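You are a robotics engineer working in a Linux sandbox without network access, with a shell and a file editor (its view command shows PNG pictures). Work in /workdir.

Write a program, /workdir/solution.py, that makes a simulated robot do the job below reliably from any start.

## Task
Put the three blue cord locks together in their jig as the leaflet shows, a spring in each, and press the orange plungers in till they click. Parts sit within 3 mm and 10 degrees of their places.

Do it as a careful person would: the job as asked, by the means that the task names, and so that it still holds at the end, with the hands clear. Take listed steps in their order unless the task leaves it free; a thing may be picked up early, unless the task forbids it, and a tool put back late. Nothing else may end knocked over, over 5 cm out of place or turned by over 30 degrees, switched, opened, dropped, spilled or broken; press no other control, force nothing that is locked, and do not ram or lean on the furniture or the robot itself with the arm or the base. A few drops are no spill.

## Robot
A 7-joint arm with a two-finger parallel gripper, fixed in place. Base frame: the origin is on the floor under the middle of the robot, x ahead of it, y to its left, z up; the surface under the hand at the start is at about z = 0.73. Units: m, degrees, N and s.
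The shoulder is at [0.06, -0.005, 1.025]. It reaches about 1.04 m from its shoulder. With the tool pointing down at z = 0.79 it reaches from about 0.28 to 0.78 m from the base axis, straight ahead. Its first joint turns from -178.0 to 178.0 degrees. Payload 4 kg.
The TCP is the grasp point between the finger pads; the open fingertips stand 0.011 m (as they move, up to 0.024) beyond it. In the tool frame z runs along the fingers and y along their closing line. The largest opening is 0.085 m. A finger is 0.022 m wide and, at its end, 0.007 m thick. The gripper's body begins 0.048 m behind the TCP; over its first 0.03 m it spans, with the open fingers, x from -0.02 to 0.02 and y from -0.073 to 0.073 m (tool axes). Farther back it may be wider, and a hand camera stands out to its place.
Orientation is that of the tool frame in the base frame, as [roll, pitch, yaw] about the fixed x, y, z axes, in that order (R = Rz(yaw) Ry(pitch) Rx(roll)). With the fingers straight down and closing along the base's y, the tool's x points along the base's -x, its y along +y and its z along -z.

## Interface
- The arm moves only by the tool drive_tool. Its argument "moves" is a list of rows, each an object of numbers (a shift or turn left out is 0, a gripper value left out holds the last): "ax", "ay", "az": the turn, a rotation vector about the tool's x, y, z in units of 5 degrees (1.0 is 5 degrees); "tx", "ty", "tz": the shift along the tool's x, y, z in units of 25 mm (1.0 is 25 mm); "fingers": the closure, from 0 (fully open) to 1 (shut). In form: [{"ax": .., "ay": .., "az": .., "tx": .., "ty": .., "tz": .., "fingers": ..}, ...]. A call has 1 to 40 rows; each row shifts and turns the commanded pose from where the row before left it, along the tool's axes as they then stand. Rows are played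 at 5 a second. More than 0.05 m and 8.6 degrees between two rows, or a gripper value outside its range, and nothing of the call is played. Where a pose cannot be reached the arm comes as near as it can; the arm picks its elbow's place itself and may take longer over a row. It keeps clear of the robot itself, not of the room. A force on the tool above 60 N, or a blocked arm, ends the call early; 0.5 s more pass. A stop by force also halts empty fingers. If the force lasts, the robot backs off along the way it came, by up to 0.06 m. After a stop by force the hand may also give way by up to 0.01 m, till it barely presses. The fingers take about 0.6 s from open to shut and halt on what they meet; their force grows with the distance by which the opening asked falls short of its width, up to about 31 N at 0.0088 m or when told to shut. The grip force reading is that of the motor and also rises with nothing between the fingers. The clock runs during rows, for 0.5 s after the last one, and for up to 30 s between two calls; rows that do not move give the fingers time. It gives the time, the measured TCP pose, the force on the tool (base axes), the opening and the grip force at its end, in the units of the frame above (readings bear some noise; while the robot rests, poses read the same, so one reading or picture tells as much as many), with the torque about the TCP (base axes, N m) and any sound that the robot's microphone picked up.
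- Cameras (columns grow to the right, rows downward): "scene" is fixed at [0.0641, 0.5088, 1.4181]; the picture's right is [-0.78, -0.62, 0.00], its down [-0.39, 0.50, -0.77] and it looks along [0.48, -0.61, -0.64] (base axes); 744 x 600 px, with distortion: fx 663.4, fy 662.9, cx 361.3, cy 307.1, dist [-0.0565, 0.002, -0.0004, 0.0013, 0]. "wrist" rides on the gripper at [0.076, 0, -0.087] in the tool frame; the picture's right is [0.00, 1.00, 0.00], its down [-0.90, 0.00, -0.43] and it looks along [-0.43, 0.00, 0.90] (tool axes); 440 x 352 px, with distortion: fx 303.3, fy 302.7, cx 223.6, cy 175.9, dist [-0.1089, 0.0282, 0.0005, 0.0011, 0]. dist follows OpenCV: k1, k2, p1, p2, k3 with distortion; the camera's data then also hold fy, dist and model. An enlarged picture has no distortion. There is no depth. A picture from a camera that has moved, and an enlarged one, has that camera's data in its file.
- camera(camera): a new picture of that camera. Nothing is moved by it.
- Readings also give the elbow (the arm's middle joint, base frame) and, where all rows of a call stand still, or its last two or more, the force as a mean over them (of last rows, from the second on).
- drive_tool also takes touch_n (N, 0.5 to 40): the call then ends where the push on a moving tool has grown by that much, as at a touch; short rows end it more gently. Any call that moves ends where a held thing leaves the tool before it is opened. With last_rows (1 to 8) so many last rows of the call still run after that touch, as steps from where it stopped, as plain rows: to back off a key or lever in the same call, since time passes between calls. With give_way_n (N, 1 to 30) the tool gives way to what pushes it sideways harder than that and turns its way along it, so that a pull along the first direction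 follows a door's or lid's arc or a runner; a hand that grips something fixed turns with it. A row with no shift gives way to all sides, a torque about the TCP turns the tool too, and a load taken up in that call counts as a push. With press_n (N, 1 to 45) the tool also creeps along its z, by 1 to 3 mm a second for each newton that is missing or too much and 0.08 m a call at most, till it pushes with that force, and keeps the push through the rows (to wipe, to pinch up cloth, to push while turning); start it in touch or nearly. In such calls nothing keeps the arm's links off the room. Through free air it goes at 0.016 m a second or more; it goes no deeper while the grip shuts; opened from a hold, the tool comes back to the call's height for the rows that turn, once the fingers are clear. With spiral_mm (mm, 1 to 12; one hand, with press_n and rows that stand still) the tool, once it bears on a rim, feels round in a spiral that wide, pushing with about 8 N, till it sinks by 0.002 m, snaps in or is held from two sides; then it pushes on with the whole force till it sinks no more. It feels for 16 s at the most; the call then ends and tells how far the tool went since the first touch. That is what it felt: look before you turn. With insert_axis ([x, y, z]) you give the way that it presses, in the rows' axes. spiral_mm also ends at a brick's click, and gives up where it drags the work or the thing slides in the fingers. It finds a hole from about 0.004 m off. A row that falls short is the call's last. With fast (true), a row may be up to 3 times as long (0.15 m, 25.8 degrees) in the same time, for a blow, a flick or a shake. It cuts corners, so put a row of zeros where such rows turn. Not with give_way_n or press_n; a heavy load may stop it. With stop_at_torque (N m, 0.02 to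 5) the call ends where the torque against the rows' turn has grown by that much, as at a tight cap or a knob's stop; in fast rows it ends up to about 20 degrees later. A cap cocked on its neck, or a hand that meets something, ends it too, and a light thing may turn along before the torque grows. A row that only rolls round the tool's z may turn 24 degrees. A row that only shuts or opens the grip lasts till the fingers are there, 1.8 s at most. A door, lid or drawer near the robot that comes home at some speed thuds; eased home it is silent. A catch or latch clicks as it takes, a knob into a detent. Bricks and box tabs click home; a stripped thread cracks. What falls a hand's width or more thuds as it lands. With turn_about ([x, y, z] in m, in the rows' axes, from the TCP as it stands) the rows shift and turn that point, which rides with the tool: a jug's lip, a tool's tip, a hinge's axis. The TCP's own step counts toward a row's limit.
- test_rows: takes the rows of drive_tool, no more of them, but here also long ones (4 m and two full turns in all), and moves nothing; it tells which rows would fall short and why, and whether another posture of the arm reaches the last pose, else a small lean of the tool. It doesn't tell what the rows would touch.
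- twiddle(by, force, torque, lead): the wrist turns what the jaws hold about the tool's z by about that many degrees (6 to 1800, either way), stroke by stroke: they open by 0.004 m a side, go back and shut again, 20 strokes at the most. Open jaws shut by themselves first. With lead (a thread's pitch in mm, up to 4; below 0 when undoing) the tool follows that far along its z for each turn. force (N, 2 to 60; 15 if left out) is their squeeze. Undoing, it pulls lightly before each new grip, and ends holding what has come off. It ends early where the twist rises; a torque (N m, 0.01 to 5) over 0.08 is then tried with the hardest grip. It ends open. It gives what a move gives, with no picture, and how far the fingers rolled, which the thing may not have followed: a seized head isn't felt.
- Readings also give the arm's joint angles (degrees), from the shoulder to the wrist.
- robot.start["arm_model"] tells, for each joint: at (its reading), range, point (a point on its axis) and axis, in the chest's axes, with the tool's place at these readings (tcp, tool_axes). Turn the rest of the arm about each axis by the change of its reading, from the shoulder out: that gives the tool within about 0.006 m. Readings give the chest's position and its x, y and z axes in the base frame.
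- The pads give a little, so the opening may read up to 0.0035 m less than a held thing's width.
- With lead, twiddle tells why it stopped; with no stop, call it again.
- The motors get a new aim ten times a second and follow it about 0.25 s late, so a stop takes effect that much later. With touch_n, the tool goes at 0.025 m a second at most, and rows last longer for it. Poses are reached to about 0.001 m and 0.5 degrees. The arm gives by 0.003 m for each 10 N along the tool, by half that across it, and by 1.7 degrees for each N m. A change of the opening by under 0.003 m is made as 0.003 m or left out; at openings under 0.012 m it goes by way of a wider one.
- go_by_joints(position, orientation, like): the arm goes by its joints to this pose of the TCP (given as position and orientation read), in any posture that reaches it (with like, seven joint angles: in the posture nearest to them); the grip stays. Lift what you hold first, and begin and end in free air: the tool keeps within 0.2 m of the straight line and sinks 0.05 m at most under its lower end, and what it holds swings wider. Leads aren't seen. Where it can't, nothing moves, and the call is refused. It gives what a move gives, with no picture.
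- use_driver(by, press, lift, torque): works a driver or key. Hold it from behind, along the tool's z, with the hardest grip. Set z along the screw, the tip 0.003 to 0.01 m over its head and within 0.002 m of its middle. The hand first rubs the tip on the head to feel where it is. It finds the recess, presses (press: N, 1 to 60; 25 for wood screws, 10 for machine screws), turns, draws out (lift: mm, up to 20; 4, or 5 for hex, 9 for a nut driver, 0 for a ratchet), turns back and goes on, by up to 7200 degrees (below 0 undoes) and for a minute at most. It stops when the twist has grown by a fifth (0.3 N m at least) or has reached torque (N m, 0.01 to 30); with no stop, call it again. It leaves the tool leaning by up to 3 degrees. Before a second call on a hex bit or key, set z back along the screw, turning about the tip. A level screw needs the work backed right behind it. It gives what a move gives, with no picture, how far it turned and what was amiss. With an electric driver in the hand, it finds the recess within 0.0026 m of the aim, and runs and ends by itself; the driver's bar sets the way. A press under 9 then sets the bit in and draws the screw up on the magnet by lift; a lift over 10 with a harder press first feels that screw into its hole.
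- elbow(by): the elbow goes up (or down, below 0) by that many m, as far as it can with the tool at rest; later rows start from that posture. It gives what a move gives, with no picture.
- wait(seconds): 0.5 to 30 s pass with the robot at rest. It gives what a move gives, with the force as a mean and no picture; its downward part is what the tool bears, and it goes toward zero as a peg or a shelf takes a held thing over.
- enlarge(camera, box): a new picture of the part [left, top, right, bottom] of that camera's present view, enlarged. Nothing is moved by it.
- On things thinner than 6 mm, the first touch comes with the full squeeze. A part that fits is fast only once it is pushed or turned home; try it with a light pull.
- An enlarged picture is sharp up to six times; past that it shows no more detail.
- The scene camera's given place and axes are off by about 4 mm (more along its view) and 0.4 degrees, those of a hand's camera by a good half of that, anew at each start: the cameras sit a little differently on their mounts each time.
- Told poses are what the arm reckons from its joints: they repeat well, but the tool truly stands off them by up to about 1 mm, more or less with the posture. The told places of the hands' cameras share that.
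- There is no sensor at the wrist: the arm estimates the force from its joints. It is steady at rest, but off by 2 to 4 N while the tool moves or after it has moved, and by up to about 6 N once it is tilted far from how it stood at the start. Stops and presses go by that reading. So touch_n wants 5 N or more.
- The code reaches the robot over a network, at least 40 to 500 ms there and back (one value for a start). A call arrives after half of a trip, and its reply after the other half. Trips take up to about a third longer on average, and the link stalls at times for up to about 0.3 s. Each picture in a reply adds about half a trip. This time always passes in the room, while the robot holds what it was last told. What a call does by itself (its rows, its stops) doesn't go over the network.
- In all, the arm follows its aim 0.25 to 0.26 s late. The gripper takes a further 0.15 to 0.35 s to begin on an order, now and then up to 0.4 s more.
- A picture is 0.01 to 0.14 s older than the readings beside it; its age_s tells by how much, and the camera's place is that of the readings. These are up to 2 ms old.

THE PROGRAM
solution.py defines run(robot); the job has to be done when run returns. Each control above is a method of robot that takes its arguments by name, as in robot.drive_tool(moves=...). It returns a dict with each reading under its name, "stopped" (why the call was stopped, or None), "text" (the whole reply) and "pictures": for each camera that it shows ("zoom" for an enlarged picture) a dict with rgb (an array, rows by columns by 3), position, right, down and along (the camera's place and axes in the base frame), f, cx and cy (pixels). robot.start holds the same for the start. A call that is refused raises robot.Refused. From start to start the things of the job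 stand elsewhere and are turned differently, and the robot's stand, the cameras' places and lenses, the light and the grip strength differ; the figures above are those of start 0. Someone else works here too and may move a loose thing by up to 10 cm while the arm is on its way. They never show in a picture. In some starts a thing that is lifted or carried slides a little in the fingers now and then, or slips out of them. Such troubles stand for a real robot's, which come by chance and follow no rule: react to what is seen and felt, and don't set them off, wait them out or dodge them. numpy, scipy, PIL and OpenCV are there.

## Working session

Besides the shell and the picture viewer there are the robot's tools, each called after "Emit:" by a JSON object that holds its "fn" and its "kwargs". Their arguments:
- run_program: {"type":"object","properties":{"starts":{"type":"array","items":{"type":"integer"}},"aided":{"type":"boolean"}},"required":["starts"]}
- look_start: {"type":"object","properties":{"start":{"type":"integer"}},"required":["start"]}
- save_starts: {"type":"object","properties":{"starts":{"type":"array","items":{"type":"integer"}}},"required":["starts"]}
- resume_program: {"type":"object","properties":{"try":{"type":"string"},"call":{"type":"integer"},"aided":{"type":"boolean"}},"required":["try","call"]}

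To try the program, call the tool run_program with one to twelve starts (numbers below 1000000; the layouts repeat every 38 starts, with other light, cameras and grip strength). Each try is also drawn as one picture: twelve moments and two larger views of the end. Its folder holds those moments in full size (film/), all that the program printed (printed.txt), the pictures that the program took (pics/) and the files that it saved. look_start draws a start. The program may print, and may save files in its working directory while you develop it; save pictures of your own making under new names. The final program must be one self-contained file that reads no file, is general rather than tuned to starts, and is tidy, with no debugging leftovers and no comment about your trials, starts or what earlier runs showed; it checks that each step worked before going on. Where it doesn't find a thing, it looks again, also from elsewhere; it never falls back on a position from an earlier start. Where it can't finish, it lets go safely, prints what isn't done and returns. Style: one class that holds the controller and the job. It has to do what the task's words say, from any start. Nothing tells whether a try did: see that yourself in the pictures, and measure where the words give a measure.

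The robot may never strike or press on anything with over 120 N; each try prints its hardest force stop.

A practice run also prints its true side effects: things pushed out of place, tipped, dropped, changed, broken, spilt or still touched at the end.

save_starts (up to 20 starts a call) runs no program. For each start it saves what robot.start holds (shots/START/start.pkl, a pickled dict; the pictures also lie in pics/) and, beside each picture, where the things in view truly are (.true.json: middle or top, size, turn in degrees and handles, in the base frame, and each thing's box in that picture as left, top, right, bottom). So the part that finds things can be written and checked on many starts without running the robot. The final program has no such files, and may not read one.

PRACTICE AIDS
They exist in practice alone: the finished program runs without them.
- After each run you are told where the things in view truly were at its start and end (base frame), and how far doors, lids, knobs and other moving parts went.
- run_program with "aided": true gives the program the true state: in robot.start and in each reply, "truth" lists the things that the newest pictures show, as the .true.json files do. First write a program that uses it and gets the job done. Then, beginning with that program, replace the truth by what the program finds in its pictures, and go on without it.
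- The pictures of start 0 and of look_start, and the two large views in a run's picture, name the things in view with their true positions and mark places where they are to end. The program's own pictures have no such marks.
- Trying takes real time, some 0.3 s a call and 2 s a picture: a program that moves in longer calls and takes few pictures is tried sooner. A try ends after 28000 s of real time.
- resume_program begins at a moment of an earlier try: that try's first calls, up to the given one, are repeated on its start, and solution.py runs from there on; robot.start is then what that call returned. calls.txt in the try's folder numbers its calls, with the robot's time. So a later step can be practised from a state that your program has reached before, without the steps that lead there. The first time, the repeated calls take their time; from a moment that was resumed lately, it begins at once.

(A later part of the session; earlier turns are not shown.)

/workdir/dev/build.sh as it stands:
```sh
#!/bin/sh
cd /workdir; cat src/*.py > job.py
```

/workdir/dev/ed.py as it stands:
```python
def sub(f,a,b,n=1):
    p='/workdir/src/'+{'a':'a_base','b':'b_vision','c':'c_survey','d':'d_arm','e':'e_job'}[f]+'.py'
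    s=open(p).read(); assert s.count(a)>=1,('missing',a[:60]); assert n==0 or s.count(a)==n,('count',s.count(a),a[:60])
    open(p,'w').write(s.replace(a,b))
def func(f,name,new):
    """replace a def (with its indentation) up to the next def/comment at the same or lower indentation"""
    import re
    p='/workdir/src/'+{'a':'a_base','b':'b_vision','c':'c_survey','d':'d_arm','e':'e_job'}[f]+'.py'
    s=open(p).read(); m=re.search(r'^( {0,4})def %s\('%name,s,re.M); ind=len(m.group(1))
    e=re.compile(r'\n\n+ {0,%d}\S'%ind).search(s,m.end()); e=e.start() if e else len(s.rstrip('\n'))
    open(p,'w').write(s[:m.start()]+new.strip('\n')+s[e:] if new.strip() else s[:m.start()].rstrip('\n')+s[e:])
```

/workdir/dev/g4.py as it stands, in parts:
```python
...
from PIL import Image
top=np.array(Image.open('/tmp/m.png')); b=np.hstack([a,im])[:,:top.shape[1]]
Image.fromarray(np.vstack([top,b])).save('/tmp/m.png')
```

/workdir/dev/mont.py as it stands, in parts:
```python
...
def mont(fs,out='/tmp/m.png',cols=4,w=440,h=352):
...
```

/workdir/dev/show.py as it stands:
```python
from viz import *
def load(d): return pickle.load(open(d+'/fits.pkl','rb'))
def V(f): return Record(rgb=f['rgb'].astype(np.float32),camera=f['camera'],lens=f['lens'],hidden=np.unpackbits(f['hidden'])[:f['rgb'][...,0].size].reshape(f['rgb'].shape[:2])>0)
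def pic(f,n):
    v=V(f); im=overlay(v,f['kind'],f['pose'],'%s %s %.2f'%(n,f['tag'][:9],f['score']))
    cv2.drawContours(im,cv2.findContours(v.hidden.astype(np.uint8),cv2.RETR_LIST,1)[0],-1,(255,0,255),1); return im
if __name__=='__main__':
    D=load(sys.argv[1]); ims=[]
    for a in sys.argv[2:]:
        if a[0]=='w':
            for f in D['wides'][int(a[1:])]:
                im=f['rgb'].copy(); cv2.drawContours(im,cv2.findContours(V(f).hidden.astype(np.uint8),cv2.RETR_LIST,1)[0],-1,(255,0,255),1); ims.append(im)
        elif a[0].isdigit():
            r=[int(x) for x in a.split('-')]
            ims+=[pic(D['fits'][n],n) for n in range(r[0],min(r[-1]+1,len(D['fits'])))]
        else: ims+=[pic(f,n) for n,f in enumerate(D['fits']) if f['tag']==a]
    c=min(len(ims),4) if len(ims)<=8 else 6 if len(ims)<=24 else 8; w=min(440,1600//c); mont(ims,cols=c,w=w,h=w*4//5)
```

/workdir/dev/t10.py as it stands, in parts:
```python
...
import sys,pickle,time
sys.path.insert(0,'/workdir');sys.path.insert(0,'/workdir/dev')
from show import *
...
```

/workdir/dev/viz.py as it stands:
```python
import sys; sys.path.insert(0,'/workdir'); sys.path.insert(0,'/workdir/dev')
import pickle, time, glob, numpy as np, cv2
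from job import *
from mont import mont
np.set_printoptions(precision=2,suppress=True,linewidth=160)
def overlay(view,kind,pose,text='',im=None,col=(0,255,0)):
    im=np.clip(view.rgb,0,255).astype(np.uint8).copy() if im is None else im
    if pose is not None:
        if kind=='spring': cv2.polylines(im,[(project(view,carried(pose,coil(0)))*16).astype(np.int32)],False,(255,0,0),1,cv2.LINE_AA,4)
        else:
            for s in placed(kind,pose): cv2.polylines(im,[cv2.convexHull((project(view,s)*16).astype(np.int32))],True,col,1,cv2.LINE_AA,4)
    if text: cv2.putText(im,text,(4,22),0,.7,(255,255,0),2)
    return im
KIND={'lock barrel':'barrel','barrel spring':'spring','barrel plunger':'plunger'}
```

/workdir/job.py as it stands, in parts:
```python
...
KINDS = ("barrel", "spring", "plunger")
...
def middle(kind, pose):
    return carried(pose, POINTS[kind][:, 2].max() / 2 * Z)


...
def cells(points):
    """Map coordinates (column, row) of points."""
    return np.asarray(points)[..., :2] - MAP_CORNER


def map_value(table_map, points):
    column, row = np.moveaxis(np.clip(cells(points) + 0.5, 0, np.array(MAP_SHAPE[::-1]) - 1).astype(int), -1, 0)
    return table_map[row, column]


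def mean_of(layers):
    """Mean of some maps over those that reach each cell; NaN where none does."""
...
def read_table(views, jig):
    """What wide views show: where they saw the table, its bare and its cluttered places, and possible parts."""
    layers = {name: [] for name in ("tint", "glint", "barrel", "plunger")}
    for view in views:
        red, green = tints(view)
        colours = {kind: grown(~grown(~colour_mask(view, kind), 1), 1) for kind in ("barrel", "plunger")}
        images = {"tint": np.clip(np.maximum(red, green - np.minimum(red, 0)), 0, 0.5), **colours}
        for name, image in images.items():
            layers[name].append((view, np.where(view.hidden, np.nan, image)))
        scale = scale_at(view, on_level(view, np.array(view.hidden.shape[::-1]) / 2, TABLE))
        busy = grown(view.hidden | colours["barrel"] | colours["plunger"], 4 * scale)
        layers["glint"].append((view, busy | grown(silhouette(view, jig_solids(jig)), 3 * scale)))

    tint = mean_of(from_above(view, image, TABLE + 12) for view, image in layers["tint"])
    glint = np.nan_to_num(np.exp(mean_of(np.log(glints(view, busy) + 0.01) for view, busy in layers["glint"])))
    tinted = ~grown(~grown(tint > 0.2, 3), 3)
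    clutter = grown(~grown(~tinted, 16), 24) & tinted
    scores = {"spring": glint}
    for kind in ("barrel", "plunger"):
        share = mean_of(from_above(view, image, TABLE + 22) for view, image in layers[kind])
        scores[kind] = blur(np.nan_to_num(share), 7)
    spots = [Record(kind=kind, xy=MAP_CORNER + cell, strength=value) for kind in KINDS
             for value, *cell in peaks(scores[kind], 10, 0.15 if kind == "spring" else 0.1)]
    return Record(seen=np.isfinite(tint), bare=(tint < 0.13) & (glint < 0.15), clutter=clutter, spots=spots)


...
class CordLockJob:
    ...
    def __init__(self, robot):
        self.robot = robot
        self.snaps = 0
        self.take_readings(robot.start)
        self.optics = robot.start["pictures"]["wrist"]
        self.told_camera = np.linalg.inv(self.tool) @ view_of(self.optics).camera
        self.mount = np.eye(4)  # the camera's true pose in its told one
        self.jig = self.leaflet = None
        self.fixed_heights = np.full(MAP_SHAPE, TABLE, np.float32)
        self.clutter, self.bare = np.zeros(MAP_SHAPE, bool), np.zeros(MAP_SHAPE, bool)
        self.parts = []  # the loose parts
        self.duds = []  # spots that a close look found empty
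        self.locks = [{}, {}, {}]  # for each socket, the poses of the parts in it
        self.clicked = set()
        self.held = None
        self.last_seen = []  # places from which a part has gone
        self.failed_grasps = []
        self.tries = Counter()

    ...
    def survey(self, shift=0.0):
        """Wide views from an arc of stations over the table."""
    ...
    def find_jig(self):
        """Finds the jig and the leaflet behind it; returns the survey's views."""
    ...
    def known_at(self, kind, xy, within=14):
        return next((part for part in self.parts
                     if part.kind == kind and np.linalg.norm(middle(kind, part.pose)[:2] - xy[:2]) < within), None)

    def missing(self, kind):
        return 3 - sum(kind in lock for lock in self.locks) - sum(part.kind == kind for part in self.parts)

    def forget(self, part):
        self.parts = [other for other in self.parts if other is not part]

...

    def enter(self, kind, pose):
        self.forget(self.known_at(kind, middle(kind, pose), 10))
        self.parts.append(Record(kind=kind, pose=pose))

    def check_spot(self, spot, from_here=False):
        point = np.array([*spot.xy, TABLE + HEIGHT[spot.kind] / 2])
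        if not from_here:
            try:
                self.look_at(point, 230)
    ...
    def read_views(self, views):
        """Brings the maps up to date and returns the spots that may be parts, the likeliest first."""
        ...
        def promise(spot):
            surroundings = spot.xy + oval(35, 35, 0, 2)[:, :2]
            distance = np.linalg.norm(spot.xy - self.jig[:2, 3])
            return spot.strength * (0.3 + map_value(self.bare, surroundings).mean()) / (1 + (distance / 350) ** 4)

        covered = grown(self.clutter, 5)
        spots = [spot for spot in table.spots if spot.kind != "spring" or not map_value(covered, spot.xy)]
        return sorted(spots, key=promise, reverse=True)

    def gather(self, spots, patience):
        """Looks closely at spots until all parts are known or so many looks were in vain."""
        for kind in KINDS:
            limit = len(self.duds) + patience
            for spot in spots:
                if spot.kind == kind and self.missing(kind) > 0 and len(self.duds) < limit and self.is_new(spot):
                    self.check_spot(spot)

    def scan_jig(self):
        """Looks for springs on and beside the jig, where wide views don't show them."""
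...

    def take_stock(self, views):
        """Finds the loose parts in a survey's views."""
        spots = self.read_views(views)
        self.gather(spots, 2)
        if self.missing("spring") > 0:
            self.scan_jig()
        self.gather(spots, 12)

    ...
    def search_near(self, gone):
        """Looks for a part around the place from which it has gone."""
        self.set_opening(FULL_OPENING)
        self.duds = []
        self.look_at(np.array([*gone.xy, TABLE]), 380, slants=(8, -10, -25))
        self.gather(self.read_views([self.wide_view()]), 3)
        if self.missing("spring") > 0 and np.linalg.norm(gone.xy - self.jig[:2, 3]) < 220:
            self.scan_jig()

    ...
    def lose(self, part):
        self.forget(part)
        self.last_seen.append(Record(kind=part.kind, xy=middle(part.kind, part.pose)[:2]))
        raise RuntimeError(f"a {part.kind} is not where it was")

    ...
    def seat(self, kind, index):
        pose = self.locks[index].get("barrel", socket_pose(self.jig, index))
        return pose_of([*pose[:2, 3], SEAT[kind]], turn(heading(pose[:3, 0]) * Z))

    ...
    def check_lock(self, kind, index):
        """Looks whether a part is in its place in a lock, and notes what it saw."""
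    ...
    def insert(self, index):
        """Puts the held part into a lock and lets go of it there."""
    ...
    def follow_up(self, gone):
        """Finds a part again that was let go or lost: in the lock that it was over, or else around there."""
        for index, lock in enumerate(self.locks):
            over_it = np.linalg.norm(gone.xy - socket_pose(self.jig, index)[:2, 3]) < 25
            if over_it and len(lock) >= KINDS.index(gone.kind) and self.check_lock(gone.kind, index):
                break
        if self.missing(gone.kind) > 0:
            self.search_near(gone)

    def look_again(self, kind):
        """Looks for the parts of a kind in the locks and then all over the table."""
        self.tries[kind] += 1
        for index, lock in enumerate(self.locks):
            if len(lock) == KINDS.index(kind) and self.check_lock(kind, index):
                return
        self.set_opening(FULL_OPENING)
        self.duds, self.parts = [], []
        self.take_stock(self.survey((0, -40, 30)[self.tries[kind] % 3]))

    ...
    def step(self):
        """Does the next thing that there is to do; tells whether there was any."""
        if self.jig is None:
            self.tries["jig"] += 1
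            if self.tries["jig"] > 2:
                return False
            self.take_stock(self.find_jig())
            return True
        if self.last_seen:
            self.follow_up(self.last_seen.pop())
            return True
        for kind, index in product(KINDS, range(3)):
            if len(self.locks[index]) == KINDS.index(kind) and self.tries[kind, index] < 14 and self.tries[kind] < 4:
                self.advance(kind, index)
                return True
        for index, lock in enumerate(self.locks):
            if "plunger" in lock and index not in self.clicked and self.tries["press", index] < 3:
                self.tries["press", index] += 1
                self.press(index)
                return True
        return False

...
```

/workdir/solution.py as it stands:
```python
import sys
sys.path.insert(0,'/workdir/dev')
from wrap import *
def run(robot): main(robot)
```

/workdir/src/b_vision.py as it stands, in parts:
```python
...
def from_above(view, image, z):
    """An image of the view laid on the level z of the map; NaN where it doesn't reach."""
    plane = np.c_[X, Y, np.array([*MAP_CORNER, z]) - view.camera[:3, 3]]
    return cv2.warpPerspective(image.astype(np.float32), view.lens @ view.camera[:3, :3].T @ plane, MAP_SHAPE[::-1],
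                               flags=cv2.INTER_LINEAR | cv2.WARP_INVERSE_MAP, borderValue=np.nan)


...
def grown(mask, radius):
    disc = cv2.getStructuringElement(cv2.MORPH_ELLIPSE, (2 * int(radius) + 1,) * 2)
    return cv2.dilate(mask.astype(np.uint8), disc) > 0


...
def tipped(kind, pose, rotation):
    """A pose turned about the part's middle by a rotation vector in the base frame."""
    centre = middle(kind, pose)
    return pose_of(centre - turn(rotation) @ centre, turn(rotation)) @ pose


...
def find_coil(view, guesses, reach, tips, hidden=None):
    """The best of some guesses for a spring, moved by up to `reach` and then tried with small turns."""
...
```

```bash
cd /workdir && grep -E 'spring|!!|look_again' runs/016_start18/log.txt | grep -v -e wide -e 'check_spot spring\[' | awk '!/#/ || $5>0.5 || /pick/' | cut -c1-130 | head -70; echo; grep -B3 -h '!!' runs/016_start{27,28,35,44}/log.txt runs/015_start{14,22,23}/log.txt | grep -v wide| cut -c1-110
```

```text
    #18 check_spot spring 0.92 [560.  -46.2 730. ] ax[0.0, 0.0, 1.0] h180
    #19 check_spot spring 0.41 [339.  169.2 736. ] ax[1.0, -0.0, 0.0] h-90
    #20 check_spot spring 0.37 [ 593. -161.  730.] ax[0.0, 0.0, 1.0] h0
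    #25 scan_jig spring 0.55 [607.8 -63.6 736. ] ax[0.0, 0.0, 1.0] h-150
    #26 scan_jig spring 0.87 [562.4 -40.9 738. ] ax[0.0, 0.0, 1.0] h150
    #27 scan_jig spring 0.89 [560.7 -45.6 730. ] ax[0.0, 0.0, 1.0] h150
    #28 scan_jig spring 0.57 [618.8 -27.1 744. ] ax[1.0, -0.0, 0.0] h-90
    #29 scan_jig spring 0.56 [618.9  29.  744. ] ax[1.0, -0.0, 0.0] h-90
    #30 scan_jig spring 0.55 [607.9 128.  736. ] ax[0.0, 0.0, 1.0] h-150
    #31 check_spot spring 0.39 [346.3 241.3 736. ] ax[1.0, -0.0, 0.0] h101
    #32 check_spot spring 0.41 [354.7 -49.8 736. ] ax[1.0, -0.0, 0.0] h90
    #33 check_spot spring 0.91 [388.7 -66.1 730. ] ax[0.0, 0.0, 1.0] h180
    #34 check_spot spring 0.39 [354.6 297.  736. ] ax[1.0, -0.0, 0.0] h90
    #35 check_spot spring 0.43 [ 854.1 -156.4  736. ] ax[1.0, -0.0, 0.0] h90
    #36 check_spot spring 0.45 [639.5  56.7 730. ] ax[0.0, 0.0, 1.0] h120
    #37 check_spot spring 0.45 [ 721.4 -337.7  736. ] ax[0.0, -1.0, 0.0] h45
    #38 check_spot spring 0.36 [ 371.7 -162.5  736. ] ax[0.5, -0.87, 0.0] h30
    #39 check_spot spring 0.47 [ 485.1 -127.6  730. ] ax[0.0, 0.0, 1.0] h120
    #40 check_spot spring 0.38 [500.9 140.1 730. ] ax[0.0, 0.0, 1.0] h-60
    #41 check_spot spring 0.42 [344.6 217.7 736. ] ax[0.87, 0.5, 0.0] h120
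    #42 check_spot spring 0.40 [ 289.3 -149.9  736. ] ax[0.5, -0.87, 0.0] h30
    #43 check_spot spring 0.41 [340.7 117.3 736. ] ax[0.71, -0.71, 0.0] h45
   plan_grasp spring [560.7 -45.6 737. ] yaw/tilt [0. 0.] gap 8 direct True rest 0 cost 0.3
t340 pick spring[560.7 -45.6 738. ]
    #77 pick spring 0.89 [560.  -45.9 730. ] ax[0.0, 0.0, 1.0] h120
    #78 pick spring 0.86 [559.1 -46.4 730. ] ax[0.0, 0.0, 1.0] h90
   plan_grasp spring [559.1 -46.4 737. ] yaw/tilt [0. 0.] gap 8 direct True rest 0 cost 0.0
    #79 measure_grip spring 0.81 [607.9 -25.9 828.3] ax[-0.0, 0.0, 1.0] h179
    #81 measure_grip spring 0.81 [607.1 -25.8 778.7] ax[-0.0, 0.0, 1.0] h179
t385 check_lock spring 0
    #82 check_lock spring 0.91 [607.2 -26.3 741. ] ax[0.0, 0.0, 1.0] h-30
t389 search_near spring[607.5 -25.6]
    #83 check_spot spring 0.40 [346.5  50.6 736. ] ax[1.0, -0.0, 0.0] h135
    #84 check_spot spring 0.39 [346.5 -17.5 736. ] ax[1.0, -0.0, 0.0] h101
    #85 check_spot spring 0.43 [ 854.1 -156.3  736. ] ax[1.0, -0.0, 0.0] h90
    #86 scan_jig spring 0.60 [585.3 -23.5 742. ] ax[1.0, -0.05, 0.0] h87
    #87 scan_jig spring 0.59 [586.3 -23.8 744. ] ax[1.0, -0.05, 0.0] h87
    #88 scan_jig spring 0.63 [586.9 -27.4 744. ] ax[1.0, 0.05, 0.0] h-87
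    #89 scan_jig spring 0.52 [607.7  32.3 744. ] ax[1.0, -0.0, 0.0] h-90
   plan_grasp spring [580.9 -27.7 740.2] yaw/tilt [ 3. -5.] gap 3 direct False rest 90 cost 20.5
t426 pick spring[594.9 -27.  744. ]
    #90 pick spring 0.61 [587.8 -28.7 744. ] ax[0.99, 0.1, 0.0] h96
    #91 pick spring 0.60 [584.6 -26.3 744. ] ax[1.0, -0.0, 0.0] h90
  !! pick RuntimeError('a spring is not where it was') [603.2 -26.  837.9] [-19.6, 51.4, -34.1, 75.1, 28.6, 67.1, -14.7]
t435 check_lock spring 0
    #92 check_lock spring 0.91 [607.  -26.5 741. ] ax[0.0, 0.0, 1.0] h-90
t444 search_near spring[594.9 -27. ]
    #93 check_spot spring 0.36 [ 593.6 -159.9  730. ] ax[0.0, 0.0, 1.0] h0
    #94 check_spot spring 0.43 [364.4 -12.8 736. ] ax[1.0, -0.0, 0.0] h-90
    #95 check_spot spring 0.43 [ 854.3 -156.1  736. ] ax[1.0, -0.0, 0.0] h90
    #96 scan_jig spring 0.60 [585.2 -23.3 742. ] ax[1.0, -0.05, 0.0] h87
    #97 scan_jig spring 0.60 [586.2 -23.6 744. ] ax[1.0, -0.05, 0.0] h87
    #98 scan_jig spring 0.62 [586.5 -27.  744. ] ax[1.0, -0.0, 0.0] h-90
    #99 scan_jig spring 0.56 [586.5  86.  744. ] ax[1.0, -0.05, 0.0] h-93
    #100 scan_jig spring 0.55 [586.4  80.9 742. ] ax[1.0, -0.0, 0.0] h-90
   plan_grasp spring [396.7 -66.1 737. ] yaw/tilt [0. 0.] gap 8 direct True rest 0 cost 0.7
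t487 pick spring[388.7 -66.1 738. ]
    #101 check_spot spring 0.40 [340.5 -39.  736. ] ax[0.0, -1.0, 0.0] h180
    #103 pick spring 0.89 [388.7 -65.9 730. ] ax[0.0, 0.0, 1.0] h150
    #104 pick spring 0.87 [388.2 -66.4 730. ] ax[0.0, 0.0, 1.0] h90
   plan_grasp spring [396.2 -66.4 737. ] yaw/tilt [0. 0.] gap 8 direct True rest 0 cost 0.7
    #105 measure_grip spring 0.83 [607.7  30.6 829. ] ax[0.0, -0.0, 1.0] h-30
    #107 measure_grip spring 0.87 [606.8  29.9 778.7] ax[0.0, 0.0, 1.0] h180
t534 check_lock spring 1
    #108 check_lock spring 0.91 [607.9  28.7 741. ] ax[0.0, 0.0, 1.0] h30
t538 search_near spring[607.8  29.7]
    #109 check_spot spring 0.36 [ 593.5 -159.7  730. ] ax[0.0, 0.0, 1.0] h0
    #110 check_spot spring 0.39 [346.6  23.5 736. ] ax[1.0, -0.0, 0.0] h135
    #111 check_spot spring 0.43 [ 492.9 -131.2  730. ] ax[0.0, 0.0, 1.0] h-90
    #112 scan_jig spring 0.74 [606.9 -27.8 736. ] ax[0.0, 0.0, 1.0] h150

    #34 pick barrel 0.86 [ 591.5 -202.9  730. ] ax[-0.0, 0.0, 1.0] h29
    #35 pick barrel 0.88 [ 591.6 -203.5  730. ] ax[0.0, 0.0, 1.0] h29
   plan_grasp barrel [ 591.7 -203.5  754. ] yaw/tilt [29.2  0. ] gap 8 direct True rest 0 cost 0.1
  !! pick RuntimeError('a barrel is not where it was') [ 592.  -203.4  813.3] [-9.7, 49.2, 21.0, 77.9, -18.8, 
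--
    #44 pick barrel 0.92 [679.1 418.5 730. ] ax[-0.0, -0.0, 1.0] h93
    #45 pick barrel 0.93 [679.7 418.9 730. ] ax[0.0, 0.0, 1.0] h93
   plan_grasp barrel [679.7 418.9 754. ] yaw/tilt [92.7 20. ] gap 8 direct False rest 0 cost 5.6
  !! pick RuntimeError('a barrel is not where it was') [679.7 411.2 811.5] [14.3, 76.2, -56.3, 34.1, 38.2, 71.
--
    #77 check_spot plunger 0.00 [716.3 -39.1 730. ] ax[-0.0, -0.0, 1.0] h123
    #78 pick plunger 0.00 [ 699.  -119.5  730. ] ax[-0.0, 0.0, 1.0] h166
    #79 pick plunger 0.00 [704.5 -88.5 730. ] ax[-0.0, -0.0, 1.0] h90
  !! pick RuntimeError('a plunger is not where it was') [ 701.5 -107.6  840.9] [-20.1, 60.3, -29.4, 51.2, 26.4
--
   plan_grasp plunger [ 692.  -249.2  752. ] yaw/tilt [-29.6   0. ] gap 8 direct True rest 0 cost 0.1
t472 insert 1
      t476 [ 670.8 -107.5  848. ] F [-0.3  0.5  1.4] w0.0 stopped in row 18: the held thing left the tool; the
  !! insert RuntimeError('the plunger left the fingers') [ 670.8 -107.5  848. ] [-21.6, 55.2, -27.0, 60.6, 23.
--
    #105 pick plunger 0.87 [550.6  52.4 730. ] ax[-0.0, -0.0, 1.0] h120
    #106 pick plunger 0.87 [550.9  52.7 730. ] ax[0.0, -0.0, 1.0] h120
   plan_grasp plunger [551.   52.7 752. ] yaw/tilt [119.5   0. ] gap 8 direct True rest 0 cost 0.3
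  !! pick RuntimeError('a plunger is not where it was') [550.9  53.4 811.4] [20.3, 41.4, 22.5, 96.2, -20.6, 46
--
    #32 pick barrel 0.94 [530.1 -15.6 730. ] ax[-0.0, -0.0, 1.0] h148
    #33 pick barrel 0.93 [530.2 -14.9 729.9] ax[0.0, -0.0, 1.0] h147
   plan_grasp barrel [530.3 -15.  753.9] yaw/tilt [-33.2   0. ] gap 8 direct True rest 0 cost 0.1
  !! pick RuntimeError('a barrel is not where it was') [529.7 -14.8 813.3] [-20.2, 42.0, -28.7, 99.0, 26.6, 46
--
    #24 pick barrel 0.78 [660.5 -32.8 730. ] ax[-0.0, -0.0, 1.0] h80
    #25 pick barrel 0.85 [660.6 -33.2 730. ] ax[0.0, 0.0, 1.0] h80
   plan_grasp barrel [660.6 -33.1 754. ] yaw/tilt [80.5  0. ] gap 8 direct True rest 0 cost 0.2
  !! pick RuntimeError('a barrel is not where it was') [660.7 -32.3 813.4] [-26.2, 63.6, -54.8, 68.0, 50.3, 71
--
    #45 pick barrel 0.88 [345.9 -34.7 730. ] ax[0.0, 0.0, 1.0] h27
    #46 pick barrel 0.86 [346.1 -35.8 729.9] ax[0.0, 0.0, 1.0] h28
   plan_grasp barrel [346.2 -35.8 753.9] yaw/tilt [ 27.8 -10. ] gap 8 direct False rest 0 cost 5.3
  !! pick RuntimeError('a barrel is not where it was') [350.1 -33.4 813.1] [11.8, 27.9, 17.7, 126.0, -4.7, 35.
```

```bash
cd /workdir && cat > dev/t11.py <<'E'
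"""maps of a logged survey"""
import sys
sys.path.insert(0,'/workdir');sys.path.insert(0,'/workdir/dev')
from show import *
D=load(sys.argv[1]); views=[V(f) for f in D['wides'][int(sys.argv[2])]]
T=read_table(views,D['jig'])
rgb=np.dstack([mean_of(from_above(v,np.where(v.hidden,np.nan,v.rgb[...,c]),TABLE+4) for v in views) for c in range(3)])
im=np.nan_to_num(rgb).astype(np.uint8).copy()
cv2.drawContours(im,cv2.findContours(T.clutter.astype(np.uint8),cv2.RETR_LIST,1)[0],-1,(255,0,255),1)
for s in T.spots:
    c=tuple(int(x) for x in cells(s.xy)); col={'s':(0,160,0),'b':(0,0,255),'p':(255,0,0)}[s.kind[0]]
    cv2.circle(im,c,12,col,1); cv2.putText(im,'%.2f'%s.strength,(c[0]+12,c[1]),0,.35,col)
cv2.imwrite('/tmp/m.png',im[300:1100,150:850,::-1])
E
python3 dev/t11.py runs/016_start18 0; cp /tmp/m.png /tmp/m1.png; grep -n -A1 'survey' runs/016_start18/log.txt | cut -c1-60 | grep wide; python3 dev/show.py runs/016_start18 w0;  python3 - <<'E'
import cv2,numpy as np
a=cv2.imread('/tmp/m1.png');b=cv2.imread('/tmp/m.png')
import pickle
D=pickle.load(open('/workdir/runs/016_start18/fits.pkl','rb'))
ims=[f['rgb'][...,::-1] for f in D['wides'][0]]
g=np.vstack([np.hstack([cv2.resize(ims[i],(333,266)) for i in r]) for r in((2,3),(4,5),(6,7))])
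cv2.imwrite('/tmp/m.png',np.hstack([a[:798],g]))
E
```

```text
224-    wide10 [('p', 256, 46, 0.66), ('p', 493, -118, 0.28)
298-    wide15 [('p', 585, -147, 0.29), ('p', 335, 42, 0.46)
352-    wide16 [('p', 301, 24, 0.59), ('p', 285, 84, 0.48), 
405-    wide17 [('p', 462, -14, 0.42), ('s', 513, 97, 0.41),
```

View /tmp/m.png

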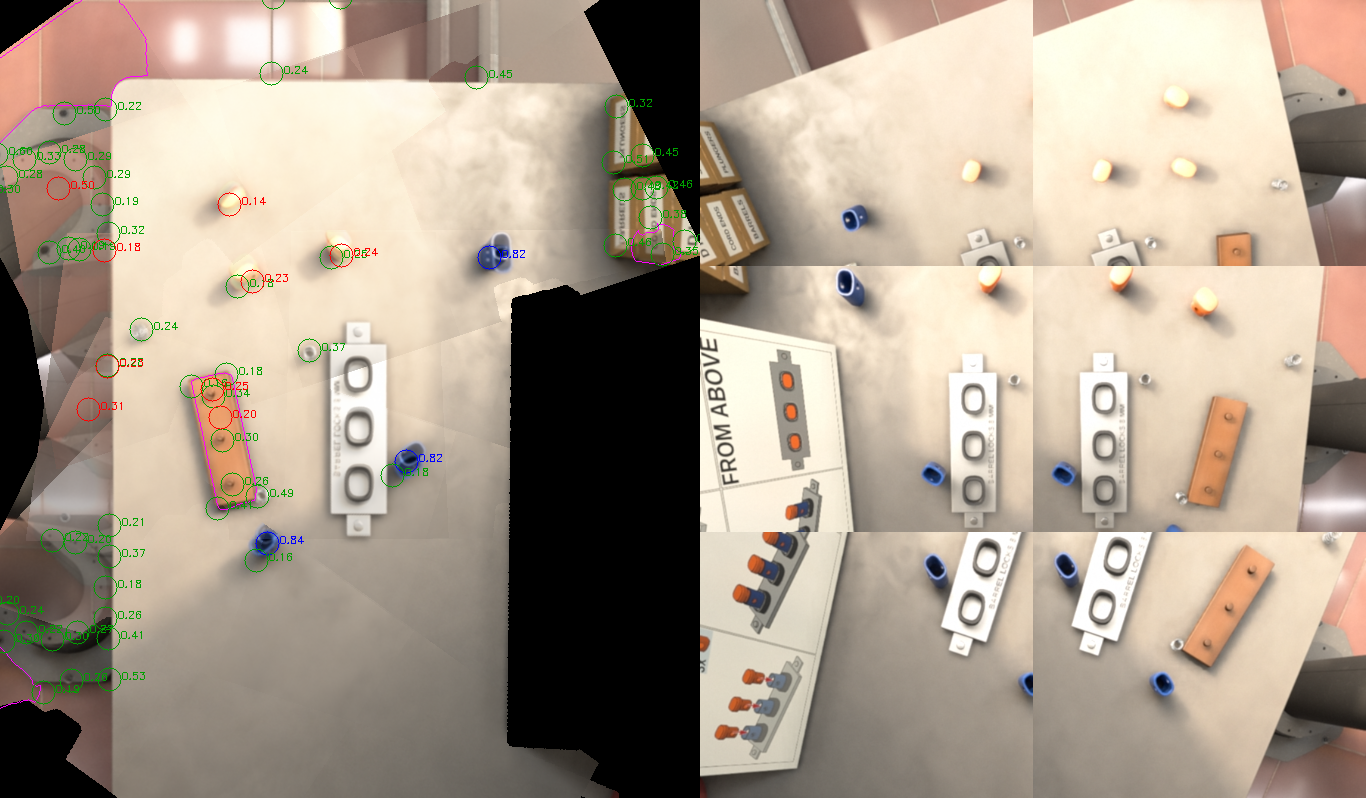

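```bash
cd /workdir && python3 - <<'E'
import sys; sys.path.insert(0,'dev')
from ed import *
sub('e','''            return spot.strength * (0.3 + map_value(self.bare, surroundings).mean()) / (1 + (distance / 350) ** 4)

        covered = grown(self.clutter, 5)
        spots = [spot for spot in table.spots if spot.kind != "spring" or not map_value(covered, spot.xy)]
        return sorted(spots, key=promise, reverse=True)
''','''            openness = 0.3 + map_value(self.bare, surroundings).mean()
            return spot.strength * openness / (1 + 2 * map_value(cluttered, spot.xy)) / (1 + (distance / 350) ** 4)

        cluttered = ~grown(~self.clutter, 4)
        return sorted(table.spots, key=promise, reverse=True)
''')
sub('c','0.15 if kind == "spring" else 0.1)]','0.15 if kind == "spring" else 0.06)]')
func('e','take_stock','''
    def take_stock(self, views, patience):
        """Finds the loose parts in a survey's views."""
        spots = self.read_views(views)
        self.gather(spots, 2)
        self.scan_jig()
        self.gather(spots, patience)
''')
sub('e','self.take_stock(self.find_jig())','self.take_stock(self.find_jig(), 8)')
sub('e','''        self.duds, self.parts = [], []
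        self.take_stock(self.survey((0, -40, 30)[self.tries[kind] % 3]))''','''        self.duds, self.parts, self.losses = [], [], []
        self.take_stock(self.survey((0, -40, 30)[self.tries[kind] % 3]), 10 * self.tries[kind])''')
sub('e','''        self.failed_grasps = []
''','''        self.losses = []  # all such places since the last survey
        self.failed_grasps = []
''')
func('e','enter','''
    def enter(self, kind, pose):
        """Notes a loose part, unless that sight has already misled twice."""
        centre = middle(kind, pose)
        self.forget(self.known_at(kind, centre, 10))
        if sum(loss.kind == kind and np.linalg.norm(loss.xy - centre[:2]) < 5 for loss in self.losses) < 2:
            self.parts.append(Record(kind=kind, pose=pose))
''')
sub('e','''        self.last_seen.append(Record(kind=part.kind, xy=middle(part.kind, part.pose)[:2]))
''','''        self.losses.append(Record(kind=part.kind, xy=middle(part.kind, part.pose)[:2]))
        self.last_seen.append(self.losses[-1])
''')
sub('e','''        if self.missing("spring") > 0 and np.linalg.norm(gone.xy - self.jig[:2, 3]) < 220:''','''        if gone.kind == "spring" and np.linalg.norm(gone.xy - self.jig[:2, 3]) < 220:''')
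sub('e','''            if over_it and len(lock) >= KINDS.index(gone.kind) and self.check_lock(gone.kind, index):
                break
''','''            if over_it and len(lock) >= KINDS.index(gone.kind):
                if self.check_lock(gone.kind, index) and gone.kind not in lock:
                    return
''')
E
dev/build.sh; cat > /tmp/d.py <<'E'
import sys,glob; sys.path.insert(0,'/workdir');sys.path.insert(0,'/workdir/dev')
from show import *
ims=[];S=[]
for d in sorted(glob.glob('runs/01[3-9]_*')):
    for n,f in enumerate(load(d)['fits']):
        if f['kind']=='spring' and f['tag']!='measure_grip':
            S.append((f['tag'],f['score']))
            if .6<f['score']<.77: ims.append((f['score'],d[-2:],pic(f,d[-2:])))
ims.sort(key=lambda x:x[0]); print(len(S),len(ims))
keep=[];seen={}
for s,d,im in ims:
    k=(d,round(s/.02)); 
    if k not in seen: seen[k]=1; keep.append(im)
mont(keep[:40],cols=8,w=200,h=160)
E
python3 /tmp/d.py
```

```text
737 36
```

View /tmp/m.png

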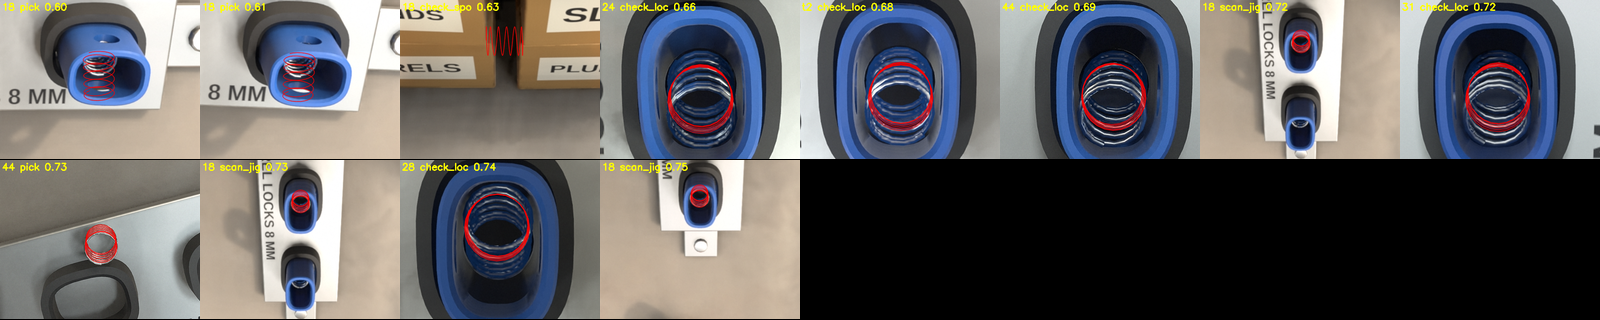

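```bash
cd /workdir && cat > /tmp/e.py <<'E'
import sys,glob; sys.path.insert(0,'/workdir');sys.path.insert(0,'/workdir/dev')
from show import *
from multiprocessing import Pool
np.set_printoptions(precision=1,suppress=True,linewidth=200)
I=[(d,n,f) for d in sorted(glob.glob('runs/01[3-9]_*')) for n,f in enumerate(load(d)['fits']) if f['kind']=='spring' and f['tag']=='check_lock' and f['score']>.5]
def work(it):
    d,n,f=it; v=V(f); seat=f['args'][0][0]
    fit=find_coil(v,[tipped('spring',seat,a*seat[:3,1]) for a in(-16,-8,0,8,16)],3.5,[2*seat[:3,1],2*seat[:3,0]])
    r=np.linalg.inv(seat)@fit.pose
    return fit.score,fit.pose,np.degrees(np.arcsin(r[:2,2])),middle('spring',r)[:2]
R=Pool(2).map(work,I); L=np.array([np.hypot(*r[2]) for r in R]); print(len(R),np.histogram(L,[0,1,3,5,7,9,11,14,17,30])[0])
ims=[]
for i in np.argsort(-L)[:12]:
    d,n,f=I[i]; r=R[i]; print(d[-11:],n,round(f['score'],2),round(r[0],2),r[2],r[3])
for i in list(np.argsort(-L)[:3])+[np.argsort(L)[5]]:
    d,n,f=I[i]; ims.append(np.clip(255*(f['rgb']/255)**.6,0,255).astype(np.uint8)[:,40:400])
mont(ims,cols=4,w=400,h=390)
E
python3 /tmp/e.py
```

```text
116 [88 10 10  0  5  0  0  0  3]
016_start31 69 0.72 0.88 [22. -0.] [3.2 0.2]
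015_start24 64 0.66 0.86 [-22.   0.] [-2.9 -0.1]
/014_start2 60 0.68 0.87 [-22.   0.] [-2.9 -0.3]
015_start18 102 0.79 0.83 [-8. -0.] [-2.2 -0.3]
016_start44 82 0.69 0.85 [8. 0.] [3.6 0.8]
015_start23 76 0.79 0.86 [ 8. -0.] [2.7 0.2]
/014_start3 65 0.77 0.82 [-8. -0.] [-1.2 -0.5]
016_start28 82 0.74 0.83 [ 8. -0.] [2.9 0. ]
016_start34 65 0.92 0.93 [-4. -0.] [1.7 0. ]
016_start31 81 0.91 0.93 [-4. -0.] [ 1.7 -0.5]
016_start34 59 0.92 0.94 [-4. -0.] [ 1.7 -0. ]
013_start32 59 0.91 0.92 [ 4. -0.] [-0.7  0.2]
```

View /tmp/m.png

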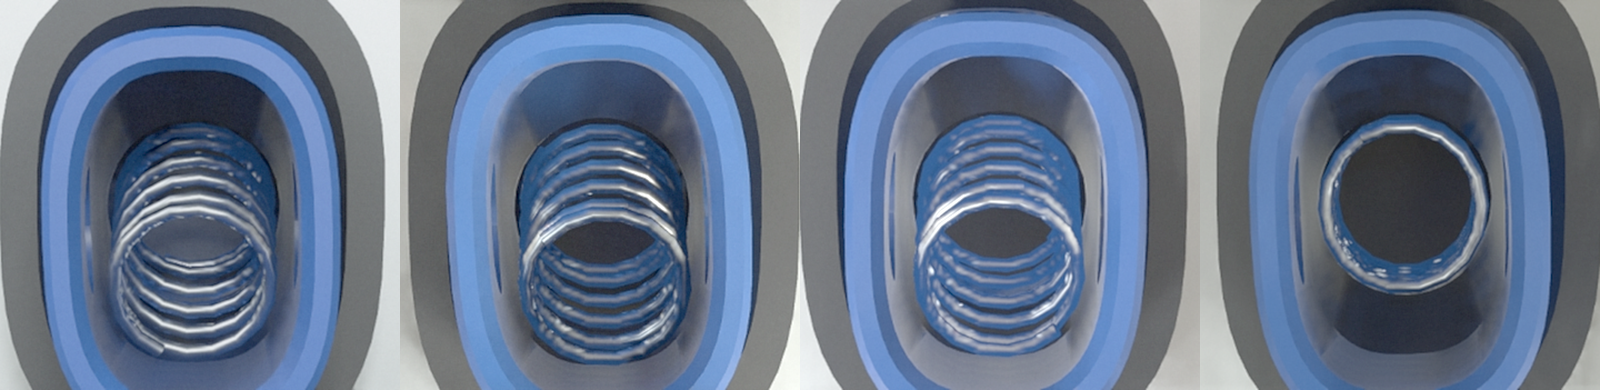

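```bash
cd /workdir && for x in "016_start31 69" "015_start24 64" "014_start2 60" "016_start44 82" "015_start23 76"; do set -- $x; echo "== $1"; grep -B7 "#$2 " runs/$1/log.txt | grep -E 'measure_grip \(|lower_into|check_lock' | cut -c1-120; idx=$(grep -B1 "#$2 " runs/$1/log.txt | head -1 | awk '{print $NF}'); grep -B2 -A2 "check_lock plunger $idx" runs/$1/log.txt | grep -E 'lower_into|seated|snap|stopped' | cut -c1-120; done; grep -n -B3 -A3 "^ *2[0-9][0-9]" runs/014_start2/calls.txt | sed -n 1,3p
```

```text
== 016_start31
   measure_grip (True, '[-8.8  0.5 31.1] ax[-0.0, 0.0, -1.0] h120', 'w12.0')
   measure_grip (True, '[-8.5  0.2 31.1] ax[-0.0, 0.0, -1.0] h180', 'w12.0')
   lower_into (True, 'foot-seat', array([-0.1,  0.8, 27.5]), 'F', array([-2.1, -1.4,  0.9]))
t281 check_lock spring 0
    #69 check_lock spring 0.72 [707.1  26.8 741. ] ax[0.0, 0.0, 1.0] h31
   lower_into (True, 'foot-seat', array([-0.1,  0.1, -2.7]), 'F', array([-0.5, -2.1,  3.4]))
    #91 check_lock seated plunger 0.88 [707.5  25.  757.5] ax[0.0, -0.0, 1.0] h90
    #111 check_lock seated plunger 0.95 [707.6 135.8 757.5] ax[-0.0, 0.0, 1.0] h89
    #112 check_lock seated plunger 0.95 [707.4  26.1 757.5] ax[0.0, -0.0, 1.0] h90
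      t495 [709.8  25.7 812.6] F [-4.3 -1.  19.5] w0.0 None ['heard: snap']
== 015_start24
   measure_grip (True, '[-0.1  0.8 30.4] ax[-0.01, -0.0, -1.0] h150', 'w11.9')
   measure_grip (True, '[-0.1  0.8 30.4] ax[-0.01, -0.0, -1.0] h-60', 'w11.9')
   lower_into (True, 'foot-seat', array([-0.1,  0.5, 27.4]), 'F', array([ 1.1, -0.1,  0.4]))
t330 check_lock spring 1
    #64 check_lock spring 0.66 [658.5  77.8 741. ] ax[0.0, 0.0, 1.0] h-148
   lower_into (True, 'foot-seat', array([-0.2,  1.7,  1. ]), 'F', array([-0.4,  2.7,  5.7]))
    #87 check_lock seated plunger 0.92 [658.3  78.3 757.6] ax[0.0, 0.0, 1.0] h92
      t621 [660.3  25.7 813.2] F [-3.7 -1.1 18.1] w0.0 None ['heard: snap']
    #112 check_lock seated plunger 0.96 [658.   79.6 757.5] ax[-0.0, -0.0, 1.0] h92
      t638 [660.2  80.5 812.3] F [-4.4 -1.  19.1] w0.0 None ['heard: snap']
== 014_start2
   measure_grip (True, '[ 0.1  0.5 30.8] ax[0.0, 0.0, -1.0] h120', 'w11.5')
   measure_grip (True, '[ 0.1  0.7 30.8] ax[-0.0, 0.0, -1.0] h120', 'w11.5')
   lower_into (True, 'foot-seat', array([ 0. ,  0.6, 27.9]), 'F', array([-1. ,  1.1,  0.4]))
t317 check_lock spring 1
    #60 check_lock spring 0.68 [609.7 128.4 741. ] ax[0.0, 0.0, 1.0] h-151
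   lower_into (True, 'foot-seat', array([ 0.3, -0. ,  1.1]), 'F', array([-2.6,  1.4,  3.3]))
    #82 check_lock seated plunger 0.91 [609.5 130.  757.6] ax[-0.0, 0.0, 1.0] h90
      t525 [611.2  77.1 812.6] F [-4.4 -0.6 20.4] w0.0 None ['heard: snap']
    #92 check_lock seated plunger 0.96 [609.4 131.3 757.6] ax[-0.0, -0.0, 1.0] h90
      t538 [610.3 131.5 814.5] F [0.4 0.4 3. ] w0.0 stopped in row 7: the force on the tool changed by as much as was as
== 016_start44
   measure_grip (True, '[-0.5 -0.7 30.6] ax[-0.0, -0.0, -1.0] h150', 'w12.0')
   measure_grip (True, '[-0.5 -0.5 30.6] ax[0.0, -0.0, -1.0] h-120', 'w12.0')
   lower_into (True, 'foot-seat', array([-1. , -0.3, 27.7]), 'F', array([-1. , -1.4, -2. ]))
t489 check_lock spring 1
    #82 check_lock spring 0.69 [758.5  32.4 741. ] ax[0.0, 0.0, 1.0] h-151
   lower_into (True, 'foot-seat', array([0.9, 0.3, 1.1]), 'F', array([-2.5, -1.5, -0.1]))
    #117 check_lock seated plunger 0.95 [758.8  30.1 757.5] ax[0.0, 0.0, 1.0] h89
      t803 [760.4 -24.9 812.8] F [-4.6  0.4 14.9] w0.0 None ['heard: snap']
    #129 check_lock seated plunger 0.94 [759.1  30.1 757.5] ax[0.0, 0.0, 1.0] h89
      t822 [762.   29.6 812.8] F [-5.2 -1.7 17.5] w0.0 None ['heard: snap']
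== 015_start23
   measure_grip (True, '[-0.9  0.1 31.1] ax[0.0, -0.01, -1.0] h120', 'w12.1')
   measure_grip (True, '[ 0.6 -0.2 31.1] ax[0.0, -0.01, -1.0] h120', 'w12.1')
   lower_into (True, 'foot-seat', array([-0.3,  0.3, 28. ]), 'F', array([-2.2, -1.2, -1.1]))
t372 check_lock spring 2
    #76 check_lock spring 0.79 [557.5 -12.8 741. ] ax[0.0, 0.0, 1.0] h90
      t516 [557.5 -14.3 804.8] F [-1.9 -0.4  0.8] w18.9 stopped in row 12: the force on the tool changed by as much as w
   lower_into (True, 'foot-seat', array([-0.1, -0.2,  0.9]), 'F', array([-1.9, -0.4,  0.8]))
    #108 check_lock seated plunger 0.96 [557.6 -13.5 757.5] ax[-0.0, -0.0, 1.0] h90
      t554 [560.  -69.9 813.4] F [-3.1 -0.4 16.5] w0.0 None ['heard: snap']
    #111 check_lock seated plunger 0.96 [557.5 -13.3 757.6] ax[-0.0, -0.0, 1.0] h90
      t564 [558.4 -13.5 815.1] F [-2.  -0.7  1.8] w0.0 stopped in row 7: the force on the tool changed by as much as was
197-197 316.6 s drive_tool
198-198 318.0 s drive_tool
199-199 320.3 s drive_tool
```

```bash
cd /workdir && ls && ls dev src && wc -l src/*.py job.py solution.py && ls runs | tail -30
```

```text
__pycache__
dev
job.py
pics
runs
shots
solution.py
solution_fallback.py
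src
start0
dev:
__pycache__
brief.sh
build.sh
devsol.py
ed.py
g2.py
g3.py
g4.py
geom.py
grid.py
lib.py
mont.py
par.pkl
parB.pkl
parP.pkl
show.py
t1.py
t10.py
t11.py
t2.py
t3.py
t4.py
t5.py
t6.py
t7.py
t8.py
t9.py
truth.py
viz.py
wrap.py

src:
a_base.py
b_vision.py
c_survey.py
d_arm.py
e_job.py
   143 src/a_base.py
   336 src/b_vision.py
   123 src/c_survey.py
   151 src/d_arm.py
   776 src/e_job.py
  1529 job.py
     4 solution.py
  3062 total
014_start3
014_start36
014_start4
014_start5
014_start8
014_start9
015_start14
015_start15
015_start16
015_start17
015_start18
015_start19
015_start20
015_start22
015_start23
015_start24
015_start25
015_start26
016_start18
016_start25
016_start27
016_start28
016_start30
016_start31
016_start34
016_start35
016_start37
016_start38
016_start39
016_start44
```

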